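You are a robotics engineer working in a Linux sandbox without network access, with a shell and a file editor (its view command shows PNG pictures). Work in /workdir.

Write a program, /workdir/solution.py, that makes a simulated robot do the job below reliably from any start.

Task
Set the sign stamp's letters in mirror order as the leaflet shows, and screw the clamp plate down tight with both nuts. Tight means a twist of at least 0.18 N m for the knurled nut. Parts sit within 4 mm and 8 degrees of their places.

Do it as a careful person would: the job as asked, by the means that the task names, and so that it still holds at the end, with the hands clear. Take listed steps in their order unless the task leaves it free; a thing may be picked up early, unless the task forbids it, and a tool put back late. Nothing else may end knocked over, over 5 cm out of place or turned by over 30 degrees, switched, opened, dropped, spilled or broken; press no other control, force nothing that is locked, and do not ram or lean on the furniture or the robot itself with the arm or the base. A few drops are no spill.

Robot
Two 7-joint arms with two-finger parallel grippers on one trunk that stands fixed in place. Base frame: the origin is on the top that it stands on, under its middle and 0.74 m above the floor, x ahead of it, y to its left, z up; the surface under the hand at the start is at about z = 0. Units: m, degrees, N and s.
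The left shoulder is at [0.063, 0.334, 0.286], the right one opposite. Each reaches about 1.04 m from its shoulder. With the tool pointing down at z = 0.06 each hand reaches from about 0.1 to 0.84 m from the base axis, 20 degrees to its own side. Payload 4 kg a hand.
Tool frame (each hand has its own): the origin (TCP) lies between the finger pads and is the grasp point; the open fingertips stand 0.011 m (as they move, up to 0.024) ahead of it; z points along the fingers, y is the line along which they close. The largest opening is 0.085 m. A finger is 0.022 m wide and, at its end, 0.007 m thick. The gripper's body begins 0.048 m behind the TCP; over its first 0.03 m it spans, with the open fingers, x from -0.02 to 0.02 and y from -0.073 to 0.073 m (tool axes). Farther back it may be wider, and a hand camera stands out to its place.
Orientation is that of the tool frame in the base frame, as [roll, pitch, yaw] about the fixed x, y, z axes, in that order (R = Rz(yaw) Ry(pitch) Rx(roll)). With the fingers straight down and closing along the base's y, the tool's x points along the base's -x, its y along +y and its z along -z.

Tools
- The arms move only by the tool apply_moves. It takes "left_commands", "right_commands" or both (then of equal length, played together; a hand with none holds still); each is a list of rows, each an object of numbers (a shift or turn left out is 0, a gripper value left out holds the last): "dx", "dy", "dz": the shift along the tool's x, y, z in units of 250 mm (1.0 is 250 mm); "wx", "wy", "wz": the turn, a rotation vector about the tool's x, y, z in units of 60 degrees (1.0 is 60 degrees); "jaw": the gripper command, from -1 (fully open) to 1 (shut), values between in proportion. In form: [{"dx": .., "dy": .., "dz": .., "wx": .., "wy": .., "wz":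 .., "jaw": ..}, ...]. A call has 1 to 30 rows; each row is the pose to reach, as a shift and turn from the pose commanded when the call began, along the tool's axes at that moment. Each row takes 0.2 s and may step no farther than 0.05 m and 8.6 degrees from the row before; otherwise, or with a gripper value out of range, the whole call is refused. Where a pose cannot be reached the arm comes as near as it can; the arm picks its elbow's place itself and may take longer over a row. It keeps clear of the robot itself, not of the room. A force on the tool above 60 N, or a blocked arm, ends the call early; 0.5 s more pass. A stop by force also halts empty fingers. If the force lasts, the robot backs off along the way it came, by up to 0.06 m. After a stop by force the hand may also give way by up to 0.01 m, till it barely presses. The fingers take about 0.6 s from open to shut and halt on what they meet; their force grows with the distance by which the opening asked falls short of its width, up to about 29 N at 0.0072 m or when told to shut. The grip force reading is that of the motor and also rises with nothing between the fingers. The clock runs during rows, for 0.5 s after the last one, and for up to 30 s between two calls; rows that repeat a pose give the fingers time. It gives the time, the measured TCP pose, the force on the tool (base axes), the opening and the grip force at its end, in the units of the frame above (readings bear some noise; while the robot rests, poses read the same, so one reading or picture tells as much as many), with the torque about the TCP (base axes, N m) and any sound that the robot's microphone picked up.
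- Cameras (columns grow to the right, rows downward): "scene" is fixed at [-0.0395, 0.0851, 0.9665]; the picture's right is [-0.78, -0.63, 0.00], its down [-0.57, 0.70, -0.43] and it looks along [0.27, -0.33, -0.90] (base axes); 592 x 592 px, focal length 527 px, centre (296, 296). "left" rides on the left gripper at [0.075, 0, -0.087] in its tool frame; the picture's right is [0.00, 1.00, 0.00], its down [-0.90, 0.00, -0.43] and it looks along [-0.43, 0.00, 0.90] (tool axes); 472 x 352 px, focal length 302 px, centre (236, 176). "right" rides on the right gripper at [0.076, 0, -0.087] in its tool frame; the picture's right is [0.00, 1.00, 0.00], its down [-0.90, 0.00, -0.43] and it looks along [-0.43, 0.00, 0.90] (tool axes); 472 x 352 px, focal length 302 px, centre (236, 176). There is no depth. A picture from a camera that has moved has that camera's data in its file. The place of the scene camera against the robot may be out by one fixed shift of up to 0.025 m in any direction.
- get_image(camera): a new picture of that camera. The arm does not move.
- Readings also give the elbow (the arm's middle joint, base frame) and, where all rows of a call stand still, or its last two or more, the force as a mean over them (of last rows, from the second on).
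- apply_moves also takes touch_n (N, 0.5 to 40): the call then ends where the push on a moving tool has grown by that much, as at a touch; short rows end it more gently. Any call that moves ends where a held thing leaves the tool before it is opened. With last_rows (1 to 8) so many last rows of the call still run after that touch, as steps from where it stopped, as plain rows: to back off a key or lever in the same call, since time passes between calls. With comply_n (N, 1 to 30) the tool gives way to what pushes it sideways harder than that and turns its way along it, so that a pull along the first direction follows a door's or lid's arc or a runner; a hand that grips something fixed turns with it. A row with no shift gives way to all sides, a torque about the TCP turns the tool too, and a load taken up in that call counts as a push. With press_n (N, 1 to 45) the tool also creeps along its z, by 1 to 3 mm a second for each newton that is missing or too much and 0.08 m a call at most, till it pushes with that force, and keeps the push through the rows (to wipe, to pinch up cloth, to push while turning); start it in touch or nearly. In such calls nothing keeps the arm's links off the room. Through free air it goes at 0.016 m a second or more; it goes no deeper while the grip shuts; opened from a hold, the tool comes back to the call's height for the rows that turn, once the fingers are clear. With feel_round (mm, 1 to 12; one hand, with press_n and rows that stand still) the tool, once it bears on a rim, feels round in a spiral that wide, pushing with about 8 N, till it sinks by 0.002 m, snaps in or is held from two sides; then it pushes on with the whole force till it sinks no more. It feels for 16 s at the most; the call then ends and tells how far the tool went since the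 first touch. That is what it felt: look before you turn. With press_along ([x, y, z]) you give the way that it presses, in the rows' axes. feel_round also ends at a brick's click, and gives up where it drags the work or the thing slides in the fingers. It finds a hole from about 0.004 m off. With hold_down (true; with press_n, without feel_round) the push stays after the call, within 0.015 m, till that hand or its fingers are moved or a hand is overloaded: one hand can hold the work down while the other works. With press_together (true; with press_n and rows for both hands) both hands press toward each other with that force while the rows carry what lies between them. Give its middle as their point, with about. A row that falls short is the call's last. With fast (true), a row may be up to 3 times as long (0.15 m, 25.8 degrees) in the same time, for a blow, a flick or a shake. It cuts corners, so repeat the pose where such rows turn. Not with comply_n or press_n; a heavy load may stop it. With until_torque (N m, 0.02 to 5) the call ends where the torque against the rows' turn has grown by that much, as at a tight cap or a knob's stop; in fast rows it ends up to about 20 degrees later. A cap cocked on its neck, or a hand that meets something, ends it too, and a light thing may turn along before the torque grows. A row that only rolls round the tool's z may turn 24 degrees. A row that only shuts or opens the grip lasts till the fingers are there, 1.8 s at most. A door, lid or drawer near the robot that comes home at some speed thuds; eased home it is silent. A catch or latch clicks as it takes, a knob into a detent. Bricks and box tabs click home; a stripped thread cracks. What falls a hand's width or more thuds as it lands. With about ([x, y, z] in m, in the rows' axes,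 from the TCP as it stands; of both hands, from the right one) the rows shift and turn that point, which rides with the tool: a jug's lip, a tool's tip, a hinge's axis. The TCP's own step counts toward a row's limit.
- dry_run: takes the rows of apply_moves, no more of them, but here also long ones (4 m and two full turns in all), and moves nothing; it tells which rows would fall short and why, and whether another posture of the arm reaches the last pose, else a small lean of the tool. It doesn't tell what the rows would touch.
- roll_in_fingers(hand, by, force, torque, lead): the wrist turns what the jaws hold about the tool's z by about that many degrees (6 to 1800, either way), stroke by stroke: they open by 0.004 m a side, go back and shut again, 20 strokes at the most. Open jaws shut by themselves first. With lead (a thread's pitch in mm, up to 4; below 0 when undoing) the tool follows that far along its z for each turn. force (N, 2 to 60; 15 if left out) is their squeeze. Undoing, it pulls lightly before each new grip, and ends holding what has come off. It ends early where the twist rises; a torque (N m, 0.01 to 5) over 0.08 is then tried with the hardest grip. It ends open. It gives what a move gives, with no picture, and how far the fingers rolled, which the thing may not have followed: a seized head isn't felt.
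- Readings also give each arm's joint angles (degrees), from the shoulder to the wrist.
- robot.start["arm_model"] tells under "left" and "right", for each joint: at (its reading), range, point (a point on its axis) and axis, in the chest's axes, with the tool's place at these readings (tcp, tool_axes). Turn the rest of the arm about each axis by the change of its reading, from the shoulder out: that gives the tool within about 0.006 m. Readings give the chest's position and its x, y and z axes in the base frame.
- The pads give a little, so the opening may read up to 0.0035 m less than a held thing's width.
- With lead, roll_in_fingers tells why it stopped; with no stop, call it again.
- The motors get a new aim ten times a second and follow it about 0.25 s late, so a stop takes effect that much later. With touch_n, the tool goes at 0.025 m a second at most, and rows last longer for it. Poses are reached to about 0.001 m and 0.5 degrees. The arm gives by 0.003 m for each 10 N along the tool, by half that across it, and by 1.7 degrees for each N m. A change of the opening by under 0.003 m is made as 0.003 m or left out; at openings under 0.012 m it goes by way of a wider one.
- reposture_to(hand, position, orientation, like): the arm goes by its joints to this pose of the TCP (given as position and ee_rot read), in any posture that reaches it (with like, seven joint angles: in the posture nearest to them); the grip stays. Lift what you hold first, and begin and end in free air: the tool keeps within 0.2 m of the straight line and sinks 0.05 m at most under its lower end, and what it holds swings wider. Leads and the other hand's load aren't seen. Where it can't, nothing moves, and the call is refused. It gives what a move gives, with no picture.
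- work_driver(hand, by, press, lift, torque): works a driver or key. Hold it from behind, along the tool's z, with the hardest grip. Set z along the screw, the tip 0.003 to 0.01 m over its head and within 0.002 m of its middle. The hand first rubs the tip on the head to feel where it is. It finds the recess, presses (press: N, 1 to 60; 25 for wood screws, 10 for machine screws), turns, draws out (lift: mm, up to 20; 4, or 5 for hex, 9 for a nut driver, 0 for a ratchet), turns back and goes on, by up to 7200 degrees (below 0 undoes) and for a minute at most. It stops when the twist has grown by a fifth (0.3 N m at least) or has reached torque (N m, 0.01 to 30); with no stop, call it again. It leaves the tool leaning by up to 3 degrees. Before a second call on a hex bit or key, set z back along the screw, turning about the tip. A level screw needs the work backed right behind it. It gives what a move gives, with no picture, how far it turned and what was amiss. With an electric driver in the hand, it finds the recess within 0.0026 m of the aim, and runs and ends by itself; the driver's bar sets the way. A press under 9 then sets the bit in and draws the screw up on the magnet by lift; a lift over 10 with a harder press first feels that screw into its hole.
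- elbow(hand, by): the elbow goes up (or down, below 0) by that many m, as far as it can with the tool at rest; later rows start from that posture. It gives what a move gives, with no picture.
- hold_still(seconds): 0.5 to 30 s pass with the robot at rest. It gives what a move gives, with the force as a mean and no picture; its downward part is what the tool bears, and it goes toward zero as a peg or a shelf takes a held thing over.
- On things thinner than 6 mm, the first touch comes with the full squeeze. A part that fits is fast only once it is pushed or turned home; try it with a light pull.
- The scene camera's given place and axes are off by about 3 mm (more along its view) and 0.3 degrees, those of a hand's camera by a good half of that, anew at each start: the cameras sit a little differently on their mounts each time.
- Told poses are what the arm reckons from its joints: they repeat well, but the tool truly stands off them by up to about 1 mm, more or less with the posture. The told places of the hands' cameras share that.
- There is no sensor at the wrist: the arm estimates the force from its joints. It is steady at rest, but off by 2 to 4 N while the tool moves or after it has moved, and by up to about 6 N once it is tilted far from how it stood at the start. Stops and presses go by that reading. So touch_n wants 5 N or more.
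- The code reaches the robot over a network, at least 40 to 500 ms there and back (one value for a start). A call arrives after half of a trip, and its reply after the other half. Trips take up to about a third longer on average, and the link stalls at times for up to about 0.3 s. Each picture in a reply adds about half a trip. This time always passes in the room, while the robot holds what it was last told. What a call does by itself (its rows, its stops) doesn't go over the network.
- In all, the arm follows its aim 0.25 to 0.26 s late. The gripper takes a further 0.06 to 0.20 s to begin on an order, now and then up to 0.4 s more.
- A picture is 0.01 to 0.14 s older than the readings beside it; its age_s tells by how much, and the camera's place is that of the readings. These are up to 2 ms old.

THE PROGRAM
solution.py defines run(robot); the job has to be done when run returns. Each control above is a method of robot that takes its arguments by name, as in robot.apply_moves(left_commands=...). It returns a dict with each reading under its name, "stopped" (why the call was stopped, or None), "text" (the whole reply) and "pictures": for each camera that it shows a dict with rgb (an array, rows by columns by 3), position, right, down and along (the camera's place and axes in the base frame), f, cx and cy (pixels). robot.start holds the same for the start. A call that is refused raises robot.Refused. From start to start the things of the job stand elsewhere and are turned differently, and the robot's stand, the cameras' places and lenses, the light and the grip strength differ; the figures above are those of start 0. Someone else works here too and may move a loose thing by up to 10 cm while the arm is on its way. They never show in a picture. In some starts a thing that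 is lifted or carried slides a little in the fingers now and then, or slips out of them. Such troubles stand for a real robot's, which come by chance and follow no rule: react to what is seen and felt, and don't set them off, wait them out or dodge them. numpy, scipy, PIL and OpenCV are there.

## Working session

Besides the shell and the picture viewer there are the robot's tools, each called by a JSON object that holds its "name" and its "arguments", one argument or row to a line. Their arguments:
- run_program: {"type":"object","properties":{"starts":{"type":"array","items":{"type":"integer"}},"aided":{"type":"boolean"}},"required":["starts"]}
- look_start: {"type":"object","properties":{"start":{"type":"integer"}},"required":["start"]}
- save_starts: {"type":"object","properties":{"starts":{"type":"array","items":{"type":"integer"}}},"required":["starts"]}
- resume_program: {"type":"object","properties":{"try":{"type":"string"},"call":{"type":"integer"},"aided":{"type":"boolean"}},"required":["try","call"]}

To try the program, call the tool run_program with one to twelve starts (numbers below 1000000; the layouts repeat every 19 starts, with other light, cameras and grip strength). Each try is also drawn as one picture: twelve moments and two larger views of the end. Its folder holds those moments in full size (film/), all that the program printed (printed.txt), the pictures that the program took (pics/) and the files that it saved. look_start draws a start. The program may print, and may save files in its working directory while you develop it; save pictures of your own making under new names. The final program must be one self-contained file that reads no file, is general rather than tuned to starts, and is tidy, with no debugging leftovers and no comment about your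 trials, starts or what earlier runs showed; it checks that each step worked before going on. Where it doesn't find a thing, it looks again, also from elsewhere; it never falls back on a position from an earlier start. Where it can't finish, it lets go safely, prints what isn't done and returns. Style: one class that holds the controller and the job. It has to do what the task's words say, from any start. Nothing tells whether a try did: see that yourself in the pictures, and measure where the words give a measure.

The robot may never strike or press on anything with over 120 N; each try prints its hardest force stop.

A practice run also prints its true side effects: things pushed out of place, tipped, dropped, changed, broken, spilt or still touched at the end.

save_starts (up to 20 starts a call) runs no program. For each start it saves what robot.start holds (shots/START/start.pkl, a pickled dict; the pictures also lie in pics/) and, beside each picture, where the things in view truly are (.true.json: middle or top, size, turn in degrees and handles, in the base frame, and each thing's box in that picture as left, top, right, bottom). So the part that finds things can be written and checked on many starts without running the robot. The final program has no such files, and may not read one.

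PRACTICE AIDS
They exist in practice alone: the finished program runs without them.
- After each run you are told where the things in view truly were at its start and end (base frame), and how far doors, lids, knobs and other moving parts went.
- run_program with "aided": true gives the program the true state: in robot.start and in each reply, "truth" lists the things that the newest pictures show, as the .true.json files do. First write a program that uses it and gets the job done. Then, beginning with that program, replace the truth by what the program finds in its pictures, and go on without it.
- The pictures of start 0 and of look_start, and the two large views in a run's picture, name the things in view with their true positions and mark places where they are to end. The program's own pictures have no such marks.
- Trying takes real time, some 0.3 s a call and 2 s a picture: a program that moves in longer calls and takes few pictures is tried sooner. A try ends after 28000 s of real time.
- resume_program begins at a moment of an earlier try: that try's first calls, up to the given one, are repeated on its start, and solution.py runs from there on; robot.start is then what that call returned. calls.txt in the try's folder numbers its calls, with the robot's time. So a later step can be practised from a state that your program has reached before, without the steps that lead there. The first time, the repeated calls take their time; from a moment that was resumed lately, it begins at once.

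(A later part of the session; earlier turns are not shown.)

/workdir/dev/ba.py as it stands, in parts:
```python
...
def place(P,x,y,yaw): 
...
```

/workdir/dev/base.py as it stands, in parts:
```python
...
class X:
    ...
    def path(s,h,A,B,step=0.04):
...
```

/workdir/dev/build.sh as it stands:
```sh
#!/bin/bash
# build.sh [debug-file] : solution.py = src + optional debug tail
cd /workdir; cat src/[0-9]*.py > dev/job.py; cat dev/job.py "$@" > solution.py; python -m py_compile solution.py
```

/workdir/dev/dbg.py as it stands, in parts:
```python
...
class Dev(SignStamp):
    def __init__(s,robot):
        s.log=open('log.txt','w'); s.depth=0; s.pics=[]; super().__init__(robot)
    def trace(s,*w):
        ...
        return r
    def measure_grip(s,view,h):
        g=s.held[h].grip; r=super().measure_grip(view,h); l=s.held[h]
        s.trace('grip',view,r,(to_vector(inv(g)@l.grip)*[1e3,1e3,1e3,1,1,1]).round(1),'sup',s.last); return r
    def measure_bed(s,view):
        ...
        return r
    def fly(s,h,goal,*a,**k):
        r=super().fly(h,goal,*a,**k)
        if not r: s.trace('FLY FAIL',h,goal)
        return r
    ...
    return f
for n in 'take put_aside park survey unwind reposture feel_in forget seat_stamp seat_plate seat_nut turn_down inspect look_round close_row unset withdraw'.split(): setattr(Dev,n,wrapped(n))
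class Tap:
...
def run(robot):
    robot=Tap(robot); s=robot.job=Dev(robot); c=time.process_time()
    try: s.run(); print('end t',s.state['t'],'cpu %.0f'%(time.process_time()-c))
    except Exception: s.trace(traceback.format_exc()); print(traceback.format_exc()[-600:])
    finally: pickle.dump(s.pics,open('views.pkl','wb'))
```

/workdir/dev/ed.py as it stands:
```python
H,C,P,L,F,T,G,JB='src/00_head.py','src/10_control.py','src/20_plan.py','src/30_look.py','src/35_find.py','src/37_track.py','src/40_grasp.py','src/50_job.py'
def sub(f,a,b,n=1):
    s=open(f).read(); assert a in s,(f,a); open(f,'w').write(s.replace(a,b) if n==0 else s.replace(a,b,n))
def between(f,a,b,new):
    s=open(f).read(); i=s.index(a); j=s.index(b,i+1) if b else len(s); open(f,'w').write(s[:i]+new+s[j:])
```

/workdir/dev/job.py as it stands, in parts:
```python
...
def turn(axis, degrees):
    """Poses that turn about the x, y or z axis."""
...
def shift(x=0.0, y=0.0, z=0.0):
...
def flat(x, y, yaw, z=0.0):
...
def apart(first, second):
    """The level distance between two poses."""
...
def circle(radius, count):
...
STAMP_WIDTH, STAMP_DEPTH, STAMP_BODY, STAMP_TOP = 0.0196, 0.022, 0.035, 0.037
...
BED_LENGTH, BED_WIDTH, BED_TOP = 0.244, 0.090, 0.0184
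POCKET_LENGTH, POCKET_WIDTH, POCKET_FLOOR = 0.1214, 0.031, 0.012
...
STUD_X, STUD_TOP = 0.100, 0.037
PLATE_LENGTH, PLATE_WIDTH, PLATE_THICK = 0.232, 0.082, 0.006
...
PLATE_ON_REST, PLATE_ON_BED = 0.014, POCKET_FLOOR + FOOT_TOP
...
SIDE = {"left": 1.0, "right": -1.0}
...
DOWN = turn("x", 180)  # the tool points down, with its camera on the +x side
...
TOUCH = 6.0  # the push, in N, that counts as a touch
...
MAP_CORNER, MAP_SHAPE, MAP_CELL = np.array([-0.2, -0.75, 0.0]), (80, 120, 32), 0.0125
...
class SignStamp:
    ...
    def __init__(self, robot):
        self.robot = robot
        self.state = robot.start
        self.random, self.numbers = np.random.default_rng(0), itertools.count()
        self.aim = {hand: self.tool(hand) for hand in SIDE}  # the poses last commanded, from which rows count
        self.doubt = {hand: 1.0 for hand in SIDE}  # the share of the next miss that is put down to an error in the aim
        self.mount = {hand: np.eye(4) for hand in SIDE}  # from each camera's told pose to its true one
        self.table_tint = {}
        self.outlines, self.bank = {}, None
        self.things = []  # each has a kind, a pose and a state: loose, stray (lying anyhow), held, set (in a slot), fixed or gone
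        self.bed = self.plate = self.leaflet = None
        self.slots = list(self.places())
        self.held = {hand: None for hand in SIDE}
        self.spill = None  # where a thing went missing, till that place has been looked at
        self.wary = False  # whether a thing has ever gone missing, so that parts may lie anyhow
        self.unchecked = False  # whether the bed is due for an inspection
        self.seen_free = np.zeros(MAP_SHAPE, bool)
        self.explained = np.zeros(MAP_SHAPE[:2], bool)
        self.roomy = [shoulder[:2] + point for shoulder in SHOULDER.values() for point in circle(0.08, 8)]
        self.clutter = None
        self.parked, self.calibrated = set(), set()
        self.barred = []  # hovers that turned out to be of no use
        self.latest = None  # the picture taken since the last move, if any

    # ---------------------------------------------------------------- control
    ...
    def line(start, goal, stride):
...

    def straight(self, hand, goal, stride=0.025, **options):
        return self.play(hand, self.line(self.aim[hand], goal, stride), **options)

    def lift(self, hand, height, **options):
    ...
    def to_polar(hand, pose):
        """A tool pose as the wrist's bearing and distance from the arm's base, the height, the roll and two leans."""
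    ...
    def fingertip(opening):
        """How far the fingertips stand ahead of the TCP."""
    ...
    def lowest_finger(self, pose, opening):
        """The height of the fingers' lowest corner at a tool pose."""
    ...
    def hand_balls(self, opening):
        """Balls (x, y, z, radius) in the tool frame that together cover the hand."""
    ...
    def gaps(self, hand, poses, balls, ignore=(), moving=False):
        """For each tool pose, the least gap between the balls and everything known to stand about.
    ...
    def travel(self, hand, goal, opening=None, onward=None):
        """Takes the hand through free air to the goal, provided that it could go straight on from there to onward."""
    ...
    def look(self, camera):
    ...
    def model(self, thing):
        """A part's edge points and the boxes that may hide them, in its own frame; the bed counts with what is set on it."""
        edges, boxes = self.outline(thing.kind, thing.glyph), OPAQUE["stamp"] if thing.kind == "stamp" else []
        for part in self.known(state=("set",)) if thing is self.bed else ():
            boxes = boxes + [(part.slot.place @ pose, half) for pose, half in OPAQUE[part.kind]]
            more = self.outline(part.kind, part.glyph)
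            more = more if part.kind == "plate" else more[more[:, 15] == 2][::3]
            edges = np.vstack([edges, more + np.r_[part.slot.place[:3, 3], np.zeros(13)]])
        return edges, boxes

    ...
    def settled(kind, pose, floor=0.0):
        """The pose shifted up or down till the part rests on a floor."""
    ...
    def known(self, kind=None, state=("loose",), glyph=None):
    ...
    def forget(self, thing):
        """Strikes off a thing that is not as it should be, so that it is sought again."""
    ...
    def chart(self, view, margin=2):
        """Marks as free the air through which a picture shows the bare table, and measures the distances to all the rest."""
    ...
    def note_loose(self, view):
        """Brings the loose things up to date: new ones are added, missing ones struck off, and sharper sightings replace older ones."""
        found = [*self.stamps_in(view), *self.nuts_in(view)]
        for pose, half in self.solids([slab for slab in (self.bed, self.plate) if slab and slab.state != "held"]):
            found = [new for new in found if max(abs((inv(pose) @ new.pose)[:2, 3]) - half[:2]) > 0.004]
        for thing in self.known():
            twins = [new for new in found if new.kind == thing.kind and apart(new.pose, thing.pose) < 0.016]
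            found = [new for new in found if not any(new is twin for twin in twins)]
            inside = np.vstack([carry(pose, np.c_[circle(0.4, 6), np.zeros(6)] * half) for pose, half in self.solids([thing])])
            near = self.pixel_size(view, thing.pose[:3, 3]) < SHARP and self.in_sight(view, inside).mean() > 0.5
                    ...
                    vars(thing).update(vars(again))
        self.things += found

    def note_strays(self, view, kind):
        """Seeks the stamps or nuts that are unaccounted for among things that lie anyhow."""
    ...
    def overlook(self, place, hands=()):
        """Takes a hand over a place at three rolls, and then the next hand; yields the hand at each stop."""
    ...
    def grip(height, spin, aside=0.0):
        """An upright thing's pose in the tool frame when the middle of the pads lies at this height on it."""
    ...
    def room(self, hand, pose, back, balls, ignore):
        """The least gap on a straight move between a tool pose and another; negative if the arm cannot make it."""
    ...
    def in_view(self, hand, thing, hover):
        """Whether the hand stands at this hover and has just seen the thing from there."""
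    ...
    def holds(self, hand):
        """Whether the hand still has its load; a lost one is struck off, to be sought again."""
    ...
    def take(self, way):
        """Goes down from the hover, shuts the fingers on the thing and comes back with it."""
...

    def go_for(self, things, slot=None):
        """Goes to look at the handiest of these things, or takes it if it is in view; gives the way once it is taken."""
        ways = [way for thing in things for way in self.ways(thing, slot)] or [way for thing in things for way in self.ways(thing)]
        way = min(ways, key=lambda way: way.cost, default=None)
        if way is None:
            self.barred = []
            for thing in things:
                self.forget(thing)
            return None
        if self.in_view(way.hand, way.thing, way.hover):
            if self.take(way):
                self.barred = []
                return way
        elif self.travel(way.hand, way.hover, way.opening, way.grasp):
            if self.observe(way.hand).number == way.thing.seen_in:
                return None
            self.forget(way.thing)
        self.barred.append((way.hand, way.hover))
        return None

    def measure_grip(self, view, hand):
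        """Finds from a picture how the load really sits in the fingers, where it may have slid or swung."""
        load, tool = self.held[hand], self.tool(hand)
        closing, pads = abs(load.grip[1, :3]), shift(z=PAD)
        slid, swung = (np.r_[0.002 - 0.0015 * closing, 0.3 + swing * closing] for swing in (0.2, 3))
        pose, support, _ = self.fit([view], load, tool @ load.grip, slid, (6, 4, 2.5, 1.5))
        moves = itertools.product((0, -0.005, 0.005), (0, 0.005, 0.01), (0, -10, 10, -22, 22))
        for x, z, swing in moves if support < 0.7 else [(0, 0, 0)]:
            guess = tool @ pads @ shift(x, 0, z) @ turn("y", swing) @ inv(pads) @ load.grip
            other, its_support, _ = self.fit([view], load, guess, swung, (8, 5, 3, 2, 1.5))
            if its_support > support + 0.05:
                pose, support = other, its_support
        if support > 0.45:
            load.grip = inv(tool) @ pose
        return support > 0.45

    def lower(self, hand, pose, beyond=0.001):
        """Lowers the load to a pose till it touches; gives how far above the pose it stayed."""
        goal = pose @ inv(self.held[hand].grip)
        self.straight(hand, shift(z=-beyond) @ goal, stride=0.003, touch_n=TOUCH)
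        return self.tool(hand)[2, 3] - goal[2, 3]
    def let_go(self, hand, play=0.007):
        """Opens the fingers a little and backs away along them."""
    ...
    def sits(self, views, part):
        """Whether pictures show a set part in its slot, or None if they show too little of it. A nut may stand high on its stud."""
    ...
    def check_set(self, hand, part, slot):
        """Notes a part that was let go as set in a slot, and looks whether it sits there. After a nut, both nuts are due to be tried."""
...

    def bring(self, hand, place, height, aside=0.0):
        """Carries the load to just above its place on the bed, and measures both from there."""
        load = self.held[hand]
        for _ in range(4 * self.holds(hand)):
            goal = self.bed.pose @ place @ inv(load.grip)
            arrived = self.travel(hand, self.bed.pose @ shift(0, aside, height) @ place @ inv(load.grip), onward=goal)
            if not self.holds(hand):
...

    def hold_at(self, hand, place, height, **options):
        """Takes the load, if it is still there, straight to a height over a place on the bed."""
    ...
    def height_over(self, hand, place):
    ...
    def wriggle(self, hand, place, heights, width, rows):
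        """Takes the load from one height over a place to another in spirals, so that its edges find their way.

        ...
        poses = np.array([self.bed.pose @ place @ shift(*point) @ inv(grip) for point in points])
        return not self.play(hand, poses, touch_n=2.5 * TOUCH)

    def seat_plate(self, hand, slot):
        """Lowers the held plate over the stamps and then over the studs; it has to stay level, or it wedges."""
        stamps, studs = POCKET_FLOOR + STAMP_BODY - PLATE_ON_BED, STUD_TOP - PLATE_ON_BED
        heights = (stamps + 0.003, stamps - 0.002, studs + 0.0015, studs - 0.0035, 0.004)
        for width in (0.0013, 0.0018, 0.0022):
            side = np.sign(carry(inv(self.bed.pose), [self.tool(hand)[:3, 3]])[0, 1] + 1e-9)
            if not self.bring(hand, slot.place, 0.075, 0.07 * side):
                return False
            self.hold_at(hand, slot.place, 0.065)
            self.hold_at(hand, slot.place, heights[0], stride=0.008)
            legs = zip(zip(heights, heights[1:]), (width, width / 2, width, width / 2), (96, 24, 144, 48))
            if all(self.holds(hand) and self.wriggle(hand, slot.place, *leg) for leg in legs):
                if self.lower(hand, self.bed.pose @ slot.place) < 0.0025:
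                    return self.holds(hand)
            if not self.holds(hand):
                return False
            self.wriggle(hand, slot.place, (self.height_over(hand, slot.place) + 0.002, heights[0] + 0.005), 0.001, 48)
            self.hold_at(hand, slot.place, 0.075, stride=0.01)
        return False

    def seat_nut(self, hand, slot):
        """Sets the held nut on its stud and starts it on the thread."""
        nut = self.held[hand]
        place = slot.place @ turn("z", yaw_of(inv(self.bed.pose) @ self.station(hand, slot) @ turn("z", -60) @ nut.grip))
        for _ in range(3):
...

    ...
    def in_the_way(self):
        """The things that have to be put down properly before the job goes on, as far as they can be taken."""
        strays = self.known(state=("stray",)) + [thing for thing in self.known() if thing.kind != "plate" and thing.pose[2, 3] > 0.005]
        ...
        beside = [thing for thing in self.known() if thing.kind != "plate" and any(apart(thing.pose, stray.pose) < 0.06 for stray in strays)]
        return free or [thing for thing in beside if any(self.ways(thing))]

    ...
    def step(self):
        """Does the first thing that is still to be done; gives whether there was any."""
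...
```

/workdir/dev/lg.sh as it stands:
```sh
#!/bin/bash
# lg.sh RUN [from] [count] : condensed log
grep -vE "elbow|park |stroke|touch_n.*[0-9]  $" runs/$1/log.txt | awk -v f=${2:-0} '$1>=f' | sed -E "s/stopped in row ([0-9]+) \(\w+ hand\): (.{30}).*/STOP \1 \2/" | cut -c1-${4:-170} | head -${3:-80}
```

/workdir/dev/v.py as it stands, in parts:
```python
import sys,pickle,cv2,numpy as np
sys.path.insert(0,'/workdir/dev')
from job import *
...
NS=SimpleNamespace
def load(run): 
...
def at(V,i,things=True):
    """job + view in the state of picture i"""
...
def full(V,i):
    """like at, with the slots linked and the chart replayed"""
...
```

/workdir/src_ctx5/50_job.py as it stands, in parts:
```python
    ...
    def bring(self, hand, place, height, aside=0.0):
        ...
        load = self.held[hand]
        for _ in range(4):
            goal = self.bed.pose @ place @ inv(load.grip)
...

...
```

```bash
cd /workdir && cat > /tmp/e2.py <<'E'
import sys; sys.path.insert(0,'/workdir/dev')
from ed import *
between(G,'    def go_for(','    def measure_grip(','''    def go_for(self, things, slot=None):
        """Goes to look at the handiest of these things, or takes it if it is in view; gives the way once it is taken."""
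        ways = [way for thing in things for way in self.ways(thing, slot)] or [way for thing in things for way in self.ways(thing)]
        way = min(ways, key=lambda way: way.cost, default=None)
        if way is None:
            self.barred = []
            self.misses.append(things[0].pose)
            self.nudge(things[0])
            return None
        if self.in_view(way.hand, way.thing, way.hover):
            if self.take(way):
                self.barred = []
                return way
            self.misses.append(way.thing.pose)
        elif self.travel(way.hand, way.hover, way.opening, way.grasp):
            if self.observe(way.hand).number == way.thing.seen_in:
                return None
            self.misses.append(way.thing.pose)
            self.forget(way.thing)
        self.barred.append((way.hand, way.hover))
        return None

    def pushes(self, thing):
        """Level pushes with the shut fingertips that would take a thing to where it can be gripped, each with its cost."""
        pose, middle, balls = thing.pose, self.middle(thing.kind, thing.pose), self.hand_balls(0.0)
        for ahead in np.c_[circle(1, 12), np.zeros(12)]:
            thing.pose = shift(*0.05 * ahead) @ pose
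            costs = [way.cost for way in self.ways(thing)]
            thing.pose, track = pose, self.line(shift(*middle), shift(*middle + 0.05 * ahead), 0.01)
            for hand, lean, roll in itertools.product(sorted(self.calibrated), (0, 25, 45), (0, 90, -90, 170)) if costs else ():
                tool = flat(*middle[:2], self.to_polar(hand, shift(*middle) @ DOWN)[0]) @ turn("y", lean) @ turn("z", roll)
                tool = tool @ DOWN @ shift(z=-self.fingertip(0.0))
                tool = shift(z=0.003 - self.lowest_finger(tool, 0.0)) @ tool
                start, end = shift(*-0.04 * ahead) @ tool, shift(*0.025 * ahead) @ tool
                gap = min(self.room(hand, start, shift(z=0.06) @ start, balls, ()), self.room(hand, end, start, balls, [thing]),
                          self.gaps(hand, track, np.array([(0, 0, 0, 0.011)]), [thing]).min())
                if gap > 0.002:
                    yield SimpleNamespace(hand=hand, start=start, end=end, cost=min(costs) + lean / 100 + 100 * max(0.008 - gap, 0))

    def nudge(self, thing):
        """Takes another look at a thing that cannot be gripped and, if that changes nothing, pushes it a little way over the table."""
        seen = any(self.observe(hand).number == thing.seen_in for hand in itertools.islice(self.overlook(thing.pose), 3))
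        if seen and thing.kind != "plate" and thing.pose[2, 3] < self.settled(thing.kind, thing.pose)[2, 3] + 0.005:
            for push in sorted(self.pushes(thing), key=lambda push: push.cost)[:4]:
                if self.travel(push.hand, shift(z=0.06) @ push.start, 0.0, push.start):
                    if not self.straight(push.hand, push.start, stride=0.004, touch_n=TOUCH):
                        self.straight(push.hand, push.end, stride=0.004, touch_n=TOUCH + 2)
                    self.lift(push.hand, 0.06, stride=0.015)
                    break
        self.forget(thing)

''')
sub(G,'''Takes another look at a thing that cannot be gripped and, if that changes nothing, pushes it a little way over the table.''','''Takes another look at a thing that cannot be gripped, and pushes it a little way over the table.''')
sub(C,'''    def straight(self, hand, goal, stride=0.025, **options):''','''    def straight(self, hand, goal, stride=0.025, **options):''')
sub(H,'''        self.barred = []  # hovers that turned out to be of no use
''','''        self.barred = []  # hovers that turned out to be of no use
        self.misses = []  # places at which a thing could not be taken
''')
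sub(T,'''        self.things += found

    def observe(''','''        self.things += [new for new in found if sum(apart(new.pose, miss) < 0.025 for miss in self.misses) < 5]

    def observe(''')
sub(JB,'''        """The things that have to be put down properly before the job goes on, as far as they can be taken."""''','''        """The things that have to be put down properly before the job goes on; those that can be taken come first."""''')
sub(JB,'''return free or [thing for thing in beside if any(self.ways(thing))]''','''return free or [thing for thing in beside if any(self.ways(thing))] or strays''')
sub('dev/dbg.py','''    def fly(s,h,goal''','''    def step(s):
        import zlib
        d={k:v for k,v in vars(s).items() if k not in('robot','log','pics','state','bank','outlines','clutter','latest','snaps','numbers')}
        d['seen_free']=np.packbits(d['seen_free']); d['next']=len(s.pics); d['latest_n']=s.latest and s.latest.number; d['t']=s.state['t']
        s.snaps[s.robot.n]=zlib.compress(pickle.dumps(d),1); s.trace('STEP')
        return super().step()
    def restore(s,run,call):
        import zlib
        d=pickle.loads(zlib.decompress(pickle.load(open(f'/workdir/runs/{run}/snaps.pkl','rb'))[call]))
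        d['seen_free']=np.unpackbits(d['seen_free']).reshape(MAP_SHAPE)>0
        vars(s).update(d); s.numbers=itertools.count(1000); s.robot.n=call
        for x in s.slots: x.tries=min(x.tries,2)
        s.chart(s.look('left'))
    def fly(s,h,goal''')
sub('dev/dbg.py',"s.pics=[]; super()","s.pics=[]; s.snaps={}; super()")
sub('dev/dbg.py',"finally: pickle.dump(s.pics,open('views.pkl','wb'))","finally: pickle.dump(s.pics,open('views.pkl','wb')); pickle.dump(s.snaps,open('snaps.pkl','wb'))")
sub('dev/dbg.py',"close_row unset withdraw'","close_row unset withdraw nudge'")
sub('dev/lg.sh','"elbow|park ','"STEP|elbow|park ')
E
python /tmp/e2.py && bash dev/build.sh dev/dbg.py && python dev/lint.py && cat > dev/t18.py <<'E'
from v import *
import time
V=load('023_start1')
J,w=full(V,52); J.parked={'right'}; J.latest=None
J.things.append(NS(kind='stamp',glyph=None,state='stray',pose=[t for t in V[53]['things'] if t['state']=='stray'][0]['pose'],seen_in=-1))
J.things=[t for t in J.things if t.state!='stray' or t is J.things[-1]]
t=J.things[-1]; print(t.pose, len(list(J.ways(t))))
t0=time.time(); P=sorted(J.pushes(t),key=lambda p:p.cost); print(time.time()-t0,len(P))
for p in P[:6]: print(p.hand,p.cost,p.start[:3,3],p.end[:3,3],J.to_polar(p.hand,p.start))
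V=load('023_start4')
for a,b in((70,71),(71,72),(132,133),(133,134)):
    J,w=at(V,b); _,u=at(V,a)
    J.trace=lambda *a:print('   ',*[round(x,2) if isinstance(x,float) else x for x in a],end=' ')
    for t in J.known(state=('set',)): print(J.sits([u,w],t))
E
python dev/t18.py
```

```text
Traceback (most recent call last):
  File "/tmp/e2.py", line 57, in <module>
    sub(H,'''        self.barred = []  # hovers that turned out to be of no use
    ~~~^^^^^^^^^^^^^^^^^^^^^^^^^^^^^^^^^^^^^^^^^^^^^^^^^^^^^^^^^^^^^^^^^^^^^^^^
  File "/workdir/dev/ed.py", line 3, in sub
    s=open(f).read(); assert a in s,(f,a); open(f,'w').write(s.replace(a,b) if n==0 else s.replace(a,b,n))
                             ^^^^^^
AssertionError: ('src/00_head.py', '        self.barred = []  # hovers that turned out to be of no use\n')
python3.13: can't open file '/workdir/dev/t18.py': [Errno 2] No such file or directory
```

```bash
cd /workdir && sed -i 's/^sub(H,/sub(C,/' /tmp/e2.py && python - <<'E'
s=open('/tmp/e2.py').read()
i=s.index("between(G,"); j=s.index("sub(C,'''        self.barred")
exec(s[:i]+s[j:])
E
bash dev/build.sh dev/dbg.py && python dev/lint.py; cat > dev/t18.py <<'E'
from v import *
import time
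V=load('023_start1')
J,w=full(V,52); J.parked={'right'}; J.latest=None
J.things.append(NS(kind='stamp',glyph=None,state='stray',pose=[t for t in V[53]['things'] if t['state']=='stray'][0]['pose'],seen_in=-1))
J.things=[t for t in J.things if t.state!='stray' or t is J.things[-1]]
t=J.things[-1]; print(t.pose, len(list(J.ways(t))))
t0=time.time(); P=sorted(J.pushes(t),key=lambda p:p.cost); print(time.time()-t0,len(P))
for p in P[:6]: print(p.hand,p.cost,p.start[:3,3],p.end[:3,3],J.to_polar(p.hand,p.start))
V=load('023_start4')
for a,b in((70,71),(132,133),(133,134)):
    J,w=at(V,b); _,u=at(V,a)
    J.trace=lambda *a:print('   ',*[round(x,2) if isinstance(x,float) else x for x in a],end=' ')
    for t in J.known(state=('set',)): print(J.sits([u,w],t))
E
python dev/t18.py
```

```text
unused ['__init__']
undefined set()
no attr set()
lines 1815 long 13
[[ 0.002  0.624 -0.781  0.123]
 [-0.022 -0.781 -0.624  0.399]
 [-1.     0.018  0.012  0.009]
 [ 0.     0.     0.     1.   ]] 0
0.7878625392913818 7
left 2.816097764289042 [0.085 0.421 0.028] [0.142 0.389 0.028] [57.333  0.308  0.028 -7.358  5.763 44.629]
left 2.816097764289042 [0.085 0.421 0.025] [0.142 0.389 0.025] [57.333  0.308  0.025 82.642  5.763 44.629]
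left 2.816097764289042 [0.085 0.421 0.025] [0.142 0.389 0.025] [ 57.333   0.308   0.025 -97.358   5.763  44.629]
left 2.816097764289042 [0.085 0.421 0.029] [0.142 0.389 0.029] [ 57.333   0.308   0.029 162.642   5.763  44.629]
left 2.816960421302441 [0.14  0.367 0.028] [0.107 0.423 0.028] [42.793  0.301  0.028  7.182 -5.626 44.647]
left 2.850765423501368 [0.14  0.367 0.025] [0.107 0.423 0.025] [ 42.793   0.301   0.025 -82.818  -5.626  44.647]
    sits stamp I 2 2 0.77 185 0.98 [ 0.7 -0.8 -0.5 -0.7 -0.7  0.3] True
    sits stamp daisy 2 2 0.91 202 0.97 [-2.9 -0.2 -1.3  0.4 -0.7 -0.3] True
    sits stamp P 2 2 0.79 257 0.98 [ 0.6  0.  -0.9  0.1 -0.1  0.3] True
    sits stamp A 2 2 0.9 205 0.97 [-0.6  0.  -1.   0.1  0.1  0.3] True
    sits stamp F 2 2 0.85 217 0.98 [-0.3  0.1 -0.9  0.   0.3 -0.5] True
    sits stamp R 2 2 0.84 258 0.98 [-0.6 -0.5 -0.8 -0.9  0.9  0.2] True
    sits stamp I 2 2 0.88 165 0.97 [-0.2 -0.1 -1.  -0.2 -0.7 -0.1] True
    sits stamp N 2 2 0.84 273 0.97 [ 0.3 -0.7 -0.6 -1.1 -0.4  0.6] True
    sits stamp S 2 2 0.8 268 0.97 [-2.1  0.2 -0.8  0.2  0.6  0.3] True
    sits stamp G 2 2 0.83 254 0.96 [ 0.2 -0.  -0.8  0.5 -0.9  0.4] True
    sits stamp R 2 2 0.9 242 0.97 [-3.8 -0.1 -0.8 -0.6  0.9  0.8] True
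    sits stamp daisy 2 2 0.86 197 0.97 [-1.4 -0.  -1.1 -0.2 -0.2 -1.5] True
    sits stamp I 2 2 0.79 188 0.99 [ 3.8  0.1 -0.7  0.  -0.5  0.3] True
    sits stamp daisy 2 2 0.89 183 0.97 [ 0.1 -0.2 -1.3 -0.3 -0.3  0.4] True
    sits stamp P 2 2 0.86 222 0.98 [ 3.9  0.2 -0.7  0.1 -0.1 -0. ] True
    sits stamp F 2 2 0.76 256 0.98 [-0.6 -0.1 -0.2  0.3  1.2 -0.1] True
    sits stamp R 2 2 0.78 231 0.97 [ 2.8  0.2 -0.4 -0.1  0.7 -0. ] True
    sits stamp I 2 2 0.85 144 0.97 [-0.4 -0.1 -0.7 -0.   0.5  0.4] True
    sits stamp N 2 2 0.81 246 0.98 [ 3.   0.  -0.6 -0.3 -0.4 -0. ] True
    sits stamp S 2 2 0.81 255 0.97 [ 2.3 -0.  -0.9 -0.2 -0.6 -0.6] True
    sits stamp G 2 2 0.96 200 0.97 [ 2.9 -0.  -0.7  0.4 -0.   0.2] True
    sits stamp R 2 2 0.79 234 0.98 [-0.4 -0.1 -0.6 -0.1  0.5  0.1] True
    sits stamp A 2 2 0.8 200 0.98 [-0.5 -0.1 -0.4  0.4  0.6  0.5] True
    sits stamp I 2 2 0.83 186 0.97 [ 3.7 -0.5 -0.9 -0.9 -0.6  0.4] True
    sits stamp daisy 2 2 0.86 170 0.97 [ 0.6 -0.1 -0.6 -0.2 -0.6  0.1] True
    sits stamp P 2 2 0.76 218 0.98 [ 4.   0.2 -0.9 -0.1 -0.6  0.3] True
    sits stamp F 2 2 0.82 245 0.98 [-0.3  0.  -0.4  0.4  0.6 -0.2] True
    sits stamp R 2 2 0.78 227 0.97 [ 2.6  0.2 -0.6  0.1  0.8  0.3] True
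    sits stamp I 2 2 0.85 153 0.97 [ 0.2  0.  -0.7  0.2 -0.5  0.9] True
    sits stamp N 2 2 0.79 242 0.97 [ 2.8 -0.6 -0.7 -1.2 -0.2  0.4] True
    sits stamp S 2 2 0.8 280 0.98 [ 0.8  0.3 -0.6  0.1  0.9 -0.2] True
    sits stamp G 2 2 0.86 219 0.96 [ 2.8 -0.3 -1.  -0.1 -0.   0.4] True
    sits stamp R 2 2 0.75 241 0.98 [-0.4 -0.  -0.5  0.   0.6  0.1] True
    sits stamp A 2 2 0.89 213 0.98 [ 0.1  0.1 -0.7  0.8 -0.5  0.5] True
```

```bash
cd /workdir && cat > /tmp/e3.py <<'E'
import sys; sys.path.insert(0,'/workdir/dev')
from ed import *
sub(L,'''        """A part's edge points and the boxes that may hide them, in its own frame; the bed counts with what is set on it."""''','''        """A part's edge points and the boxes that may hide them, in its own frame.

        The bed counts with what is set on it. Since stamps can slide along their row, only edges that run along it count.
        """''')
sub(L,'more[more[:, 15] == 2][::3]','more[(more[:, 15] == 2) & (abs(more[:, 3]) > 0.95)][::2]')
E
python /tmp/e3.py; bash dev/build.sh; cat > dev/t19.py <<'E'
from v import *
import re
# bed measure against truth, for all 'bed view' lines; the guess is the logged one
for r in sys.argv[1:]:
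    V=load(r); L=open(f'runs/{r}/log.txt').read(); E=[]
    for i in list(map(int,re.findall(r'bed view(\d+)',L)))[:60]:
        J,w=at(V,i); old=J.bed.pose; ok=J.measure_bed(w)
        B=[t for t in V[i]['truth'] if 'bed' in t['name']]
        if not B: continue
        e=(np.r_[J.bed.pose[:2,3]-B[0]['centre'][:2],0]@J.bed.pose[:3,:3])[:2]*1e3
        E.append([i,*e,*J.last,ok])
    E=np.array(E); print(r,'mean',E[:,1:3].mean(0),'sd',E[:,1:3].std(0),'min sup',E[:,3].min(),'min n',E[:,4].min(),'fails',(E[:,5]==0).sum())
    print('  worst',[(int(e[0]),round(e[1],1),round(e[2],1),round(e[3],2)) for e in E[np.argsort(-norm(E[:,1:3]-np.median(E[:,1:3],0),axis=1))[:6]].tolist()])
E
python dev/t19.py 023_start4 023_start3 023_start8 023_start1
cat > dev/x5.py <<'E'

class X(Dev):
    def do_job(s):
        V=pickle.load(open('/workdir/runs/023_start4/views.pkl','rb')); v=V[62]
        s.mount=dict(v['mount']); s.table_tint=dict(v['tint']); s.calibrated=set(SIDE); s.parked={'right'}
        s.things=[SimpleNamespace(**t) for t in v['things']]
        for t in s.things:
            if t.kind in('bed','plate','leaflet'): setattr(s,t.kind,t)
            if hasattr(t,'slot'): t.slot=next(q for q in s.slots if np.allclose(q.place,t.slot.place))
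        s.observe('left'); s.clutter=None; slot=s.slots[12]
        way=s.go_for([s.plate],slot); h=way.hand
        stamps, studs = POCKET_FLOOR + STAMP_BODY - PLATE_ON_BED, STUD_TOP - PLATE_ON_BED
        heights = (stamps + 0.003, stamps - 0.002, studs + 0.0015, studs - 0.0035, 0.004); width=.0013
        for ex,ey,ea in((0,0,0),(.8,0,0),(-.8,0,0),(0,.8,0),(0,-.8,0),(0,0,.35),(0,0,-.35),(1.3,0,0),(-1.3,0,0),(0,0,0)):
            s.trace('TRIAL',ex,ey,ea); place=slot.place@flat(ex*1e-3,ey*1e-3,ea)
            s.bring(h,slot.place,.075,-.07); s.hold_at(h,place,.065); s.hold_at(h,place,heights[0],stride=.008)
            legs = zip(zip(heights, heights[1:]), (width, width / 2, width, width / 2), (96, 24, 144, 48))
            ok=all(s.wriggle(h,place,*leg) for leg in legs)
            if ok: s.lower(h,s.bed.pose@place)
            s.trace('RESULT',ok,s.height_over(h,place)*1e3); s.measure_grip(s.look(h),h)
            s.wriggle(h,place,(s.height_over(h,place)+.002,heights[0]+.005),.001,48); s.hold_at(h,place,.075,stride=.01)
        s.seat_plate(h,slot); s.let_go(h); s.check_set(h,way.thing,slot)
Dev=X
E
cat dev/dbg.py dev/x5.py > /tmp/tail.py; bash dev/build.sh /tmp/tail.py
```

```text
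023_start4 mean [ 0.679 -0.927] sd [0.434 0.356] min sup 0.5996612906455994 min n 114.0 fails 0
  worst [(39, 2.5, -0.6, 0.78), (19, 0.2, 0.4, 0.92), (109, 2.0, -0.9, 0.87), (18, 0.2, 0.2, 0.84), (49, 0.1, 0.1, 0.87), (48, 0.3, 0.1, 0.84)]
023_start3 mean [1.49  0.205] sd [0.63  0.468] min sup 0.6643077731132507 min n 118.0 fails 0
  worst [(60, 0.1, 1.0, 0.86), (61, 0.0, 0.9, 0.93), (29, 2.6, -0.2, 0.88), (68, 1.1, -1.0, 0.73), (51, 2.6, 0.4, 0.92), (52, 2.4, 0.8, 0.89)]
023_start8 mean [ 0.312 -0.501] sd [0.594 0.323] min sup 0.6763224601745605 min n 110.0 fails 0
  worst [(22, 1.8, -0.8, 0.8), (24, 1.5, -0.6, 0.71), (68, 0.8, 0.6, 0.84), (72, -1.0, -0.5, 0.87), (64, 1.3, -0.7, 0.86), (60, -0.7, -0.9, 0.92)]
023_start1 mean [-0.14   0.111] sd [0.589 0.748] min sup 0.8064516186714172 min n 110.0 fails 0
  worst [(18, -0.9, 1.5, 1.0), (27, -0.9, 1.4, 0.99), (19, -0.6, 1.3, 0.99), (26, -0.6, 1.3, 0.99), (29, 0.9, -0.2, 0.98), (38, -1.0, -0.0, 0.93)]
```

{"name": "resume_program", "arguments": {
  "try": "023_start4",
  "call": 370,
  "aided": true
}}

```text
start 4: the program ran to its end; ended at 1498 s after 233 calls; force stops 0; side effects: none; picture: runs/024_start4/film.png
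truly, at the start (base frame, m): type bed middle [0.266, -0.021, 0.018], turned -85.0 degrees; letter s stamp middle [0.218, -0.255, 0.019], turned -34.0 degrees; letter p stamp middle [0.438, 0.196, 0.019], turned 113.0 degrees; letter r stamp middle [0.326, -0.188, 0.019], turned -70.0 degrees; letter i stamp middle [0.29, 0.243, 0.019], turned 49.0 degrees; letter n stamp middle [0.17, -0.164, 0.019], turned -24.0 degrees; letter g stamp middle [0.479, -0.283, 0.019], turned -57.0 degrees; letter a stamp middle [0.324, 0.165, 0.019], turned 116.0 degrees; letter r stamp middle [0.413, -0.262, 0.019], turned -177.0 degrees; daisy stamp middle [0.226, -0.412, 0.019], turned 72.0 degrees; clamp plate middle [0.415, -0.032, 0.017], turned -76.0 degrees; knurled nut middle [0.415, 0.146, 0.005], turned 49.0 degrees; knurled nut middle [0.308, -0.417, 0.005], turned -20.0 degrees; plate rest middle [0.415, -0.032, 0.007], turned -76.0 degrees; leaflet middle [0.605, -0.031, 0.133], turned -89.0 degrees; printed fair sign middle [0.596, -0.34, 0.001], turned -96.0 degrees
truly, at the end (base frame, m): type bed middle [0.267, -0.024, 0.018], turned -85.0 degrees; letter s stamp middle [0.293, -0.072, 0.03], turned -85.0 degrees; letter p stamp middle [0.291, -0.052, 0.03], turned -85.0 degrees; letter r stamp middle [0.289, -0.032, 0.03], turned -85.0 degrees; letter i stamp middle [0.245, -0.016, 0.03], turned 95.0 degrees; letter n stamp middle [0.286, 0.007, 0.03], turned 95.0 degrees; letter g stamp middle [0.284, 0.026, 0.03], turned -85.0 degrees; daisy stamp middle [0.242, 0.024, 0.03], turned 94.0 degrees; letter f stamp middle [0.249, -0.055, 0.03], turned -85.0 degrees; letter a stamp middle [0.247, -0.036, 0.03], turned -85.0 degrees; letter i stamp middle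 [0.288, -0.013, 0.03], turned 95.0 degrees; letter r stamp middle [0.244, 0.003, 0.03], turned -85.0 degrees; daisy stamp middle [0.251, -0.076, 0.03], turned -85.0 degrees; clamp plate middle [0.152, -0.04, 0.003], turned -89.0 degrees; knurled nut middle [0.415, 0.146, 0.005], turned 49.0 degrees; knurled nut middle [0.308, -0.417, 0.005], turned -20.0 degrees
Done: the letters are set, the plate is on and both nuts are tight.
end t 1497.4 cpu 20
```

```bash
cd /workdir; grep -vE "STEP|elbow|park " runs/024_start4/log.txt | grep -vE "play left (96|24|144|48) .*'stops so far': 1}$" | sed -E "s/stopped in row ([0-9]+) \(\w+ hand\): (.{30}).*/STOP \1 \2/" | cut -c1-150 | head -100
```

```text
  1  571.2 observe left view0 nnp
  1  571.2 take way(left plate:None:loose P(0.4136 -0.0314 0.0260 y-75.6 l0.0))
  3  576.2  play left 11 {'touch_n': 8.0} err [-0.1, 0.2, -0.3, -0.1, -0.1, -0.2] F [-1.7, 0.2, -0.5] w 0.0851  {'stops so far': 1}
  6  581.0 TRIAL 0 0 0
  9  583.2 grip view1 True [-0.2, -0.6, -0.3, -0.0, 0.1, -0.1] sup [0.8862 271]
  9  583.2 bed view1 True [-0.4, 0.4, 0.1] sup [0.6267 149]
 24  659.6 play left 2 {'touch_n': 6.0} err [-0.6, -0.2, -1.2, -0.0, -0.1, 0.1] F [-2.0, 2.9, 1.3] w 0.0819 STOP 2 the force on the tool changed 
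 24  659.6 RESULT True 0.1708
 25  659.6 grip view2 True [-0.4, -0.4, 0.6, -0.2, 0.2, 0.2] sup [0.368 340]
 28  673.0 TRIAL 0.8 0 0
 31  674.5 grip view3 True [0.1, 0.5, -0.4, 0.1, -0.1, -0.1] sup [0.897 272]
 31  674.5 bed view3 True [0.9, -0.1, -0.0] sup [0.7801 150]
 45  746.6 play left 48 {'touch_n': 15.0} err [0.8, -0.0, -6.6, 0.0, 0.2, -0.2] F [-1.4, 0.9, 1.4] w 0.0819 STOP 3 the force on the tool changed 
 45  746.6 RESULT False 10.65
 46  746.6 grip view4 True [-0.6, 1.3, 3.1, -0.0, -0.5, -0.3] sup [0.3089 341]
 49  760.0 TRIAL -0.8 0 0
 52  761.5 grip view5 True [-0.4, -1.0, 1.7, 0.1, 0.6, 0.2] sup [0.1816 338]
 52  761.5 bed view5 True [-0.0, -0.1, -0.0] sup [0.6874 148]
 67  838.0 play left 2 {'touch_n': 6.0} err [-0.4, 0.3, -5.2, -0.1, 0.1, -0.0] F [-2.4, 2.0, 2.1] w 0.0815 STOP 2 the force on the tool changed 
 67  838.0 RESULT True 4.209
 68  838.0 grip view6 True [0.0, 0.4, -0.6, 0.1, -0.2, -0.0] sup [0.3567 334]
 71  851.4 TRIAL 0 0.8 0
 74  852.9 grip view7 True [0.7, -1.1, 3.4, -0.2, 0.4, 0.1] sup [0.195 337]
 74  852.9 bed view7 True [0.1, -0.1, 0.0] sup [0.6171 148]
 89  929.6 play left 2 {'touch_n': 6.0} err [-0.5, 0.3, -8.2, -0.3, 0.1, 0.1] F [-1.2, 1.2, 0.2] w 0.0815 STOP 2 the force on the tool changed 
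 89  929.6 RESULT True 7.185
 90  929.6 grip view8 True [0.1, 0.0, -0.1, -0.2, -0.0, 0.0] sup [0.2935 337]
 93  943.0 TRIAL 0 -0.8 0
 96  944.5 grip view9 True [-0.3, 0.2, 0.1, -0.0, 0.3, -0.0] sup [0.9171 237]
 96  944.5 bed view9 True [0.4, 0.7, -0.0] sup [0.7811 147]
111 1020.5 play left 2 {'touch_n': 6.0} err [-0.5, -0.2, -8.3, -0.2, -0.1, 0.1] F [-2.0, 2.8, 1.8] w 0.0815 STOP 2 the force on the tool changed 
111 1020.5 RESULT True 7.317
112 1020.5 grip view10 True [0.0, -0.3, -0.1, -0.1, -0.2, 0.1] sup [0.3106 338]
115 1033.9 TRIAL 0 0 0.35
118 1035.4 grip view11 True [-0.1, 0.2, 0.4, 0.0, 0.1, -0.1] sup [0.9202 237]
118 1035.4 bed view11 True [0.6, -0.3, -0.0] sup [0.7277 148]
133 1111.4 play left 2 {'touch_n': 6.0} err [-0.3, 0.2, -8.6, -0.3, -0.1, -0.1] F [-1.2, 1.9, 2.3] w 0.0815 STOP 2 the force on the tool changed 
133 1111.4 RESULT True 7.588
134 1111.4 grip view12 True [-0.1, -0.2, -0.3, -0.0, -0.2, -0.0] sup [0.3141 338]
137 1124.9 TRIAL 0 0 -0.35
140 1126.4 grip view13 True [-0.3, 0.4, 0.1, 0.0, 0.1, 0.0] sup [0.9521 232]
140 1126.4 bed view13 True [0.2, 0.2, 0.2] sup [0.7826 148]
155 1202.6 play left 2 {'touch_n': 6.0} err [-0.7, 0.1, -8.4, -0.5, -0.1, 0.0] F [-1.6, 1.8, 2.8] w 0.0815 STOP 2 the force on the tool changed 
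155 1202.6 RESULT True 7.372
156 1202.6 grip view14 True [0.4, -0.2, -0.3, -0.1, -0.1, 0.0] sup [0.284 339]
159 1216.1 TRIAL 1.3 0 0
162 1217.5 grip view15 True [0.1, 0.2, 0.3, 0.1, 0.2, -0.0] sup [0.9241 233]
162 1217.5 bed view15 True [0.8, 0.2, -0.1] sup [0.7579 148]
176 1289.6 play left 48 {'touch_n': 15.0} err [0.9, -0.4, -3.9, -0.0, 0.0, -0.0] F [-1.6, 1.0, 0.2] w 0.0815 STOP 3 the force on the tool changed 
176 1289.6 RESULT False 7.939
177 1289.6 grip view16 False [0.0, 0.0, 0.0, 0.0, 0.0, 0.0] sup [0.344 332]
180 1303.1 TRIAL -1.3 0 0
183 1304.6 grip view17 False [0.0, 0.0, 0.0, 0.0, 0.0, 0.0] sup [0.1836 337]
198 1380.4 play left 2 {'touch_n': 6.0} err [-0.7, -0.7, -8.6, -0.3, -0.3, 0.2] F [-0.8, 1.0, 3.5] w 0.0815 STOP 2 the force on the tool changed 
198 1380.4 RESULT True 7.647
199 1380.4 grip view18 False [0.0, 0.0, 0.0, 0.0, 0.0, 0.0] sup [0.263 335]
202 1393.9 TRIAL 0 0 0
205 1395.4 grip view19 False [0.0, 0.0, 0.0, 0.0, 0.0, 0.0] sup [0.186 331]
220 1471.2 play left 2 {'touch_n': 6.0} err [-0.1, -0.8, -8.6, -0.4, -0.1, 0.2] F [-0.9, 2.0, 2.3] w 0.0815 STOP 2 the force on the tool changed 
220 1471.2 RESULT True 7.645
221 1471.2 grip view20 False [0.0, 0.0, 0.0, 0.0, 0.0, 0.0] sup [0.309 331]
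224 1484.7 seat_plate left the clamp plate
227 1486.2  grip view21 False [0.0, 0.0, 0.0, 0.0, 0.0, 0.0] sup [0.1308 333]
227 1486.2 FAILED seat_plate
231 1491.1 bed view22 True [-0.5, -0.8, -0.1] sup [0.7506 282]
231 1491.1 sits plate None 1 0 0.6235 152 1 [-1.0, 1.1, 0.2, 1.1, -0.7, -0.1]
231 1491.1 withdraw
```

```bash
cd /workdir && cat > /tmp/e4.py <<'E'
import sys; sys.path.insert(0,'/workdir/dev')
from ed import *
between(JB,'    def seat_plate(','    def seat_nut(','''    def seat_plate(self, hand, slot):
        """Lowers the held plate over the stamps and then over the studs; it has to stay level, or it wedges."""
        stamps, studs = POCKET_FLOOR + STAMP_BODY - PLATE_ON_BED, STUD_TOP - PLATE_ON_BED
        heights = (stamps + 0.003, stamps - 0.002, studs + 0.0015, studs - 0.0035, studs - 0.007)
        for width in (0.0013, 0.0018, 0.0023):
            tool = inv(self.bed.pose) @ self.tool(hand)
            lookout = 0.045 * np.sign(self.held[hand].grip[0, 0]), np.copysign(0.07, tool[1, 3])  # the camera over the bed's end
            if not self.bring(hand, slot.place, 0.075, lookout):
                return False
            self.hold_at(hand, slot.place, 0.065)
            self.hold_at(hand, slot.place, heights[0], stride=0.008)
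            legs = zip(zip(heights, heights[1:]), (width, width / 2, width, width / 2), (72, 24, 120, 24))
            if all(self.holds(hand) and self.wriggle(hand, slot.place, *leg) for leg in legs) and self.holds(hand):
                above = self.lower(hand, self.bed.pose @ slot.place)
                if min(above, self.lowest_finger(self.tool(hand), PLATE_WIDTH) - BED_TOP) < 0.0025:
                    return self.holds(hand)
            if self.holds(hand):
                self.wriggle(hand, slot.place, (self.height_over(hand, slot.place) + 0.002, heights[0] + 0.005), 0.001, 48)
            self.hold_at(hand, slot.place, 0.075, stride=0.01)
            if not self.holds(hand):
                return False
        return False

''')
sub(JB,'touch_n=2.5 * TOUCH','touch_n=TOUCH + 3')
sub(JB,'def bring(self, hand, place, height, aside=0.0):','def bring(self, hand, place, height, aside=(0, 0)):')
sub(JB,'shift(0, aside, height)','shift(*aside, height)')
sub(JB,'range(4 * self.holds(hand))','range(4)')
sub(G,'(0, 0.005, 0.01), (0, -10, 10, -22, 22))','(0, 0.005, 0.01, -0.005, -0.01), (0, -10, 10, -22, 22))')
E
python /tmp/e4.py; bash dev/build.sh dev/dbg.py; python dev/lint.py
```

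```text
unused ['__init__']
undefined set()
no attr set()
lines 1821 long 13
```

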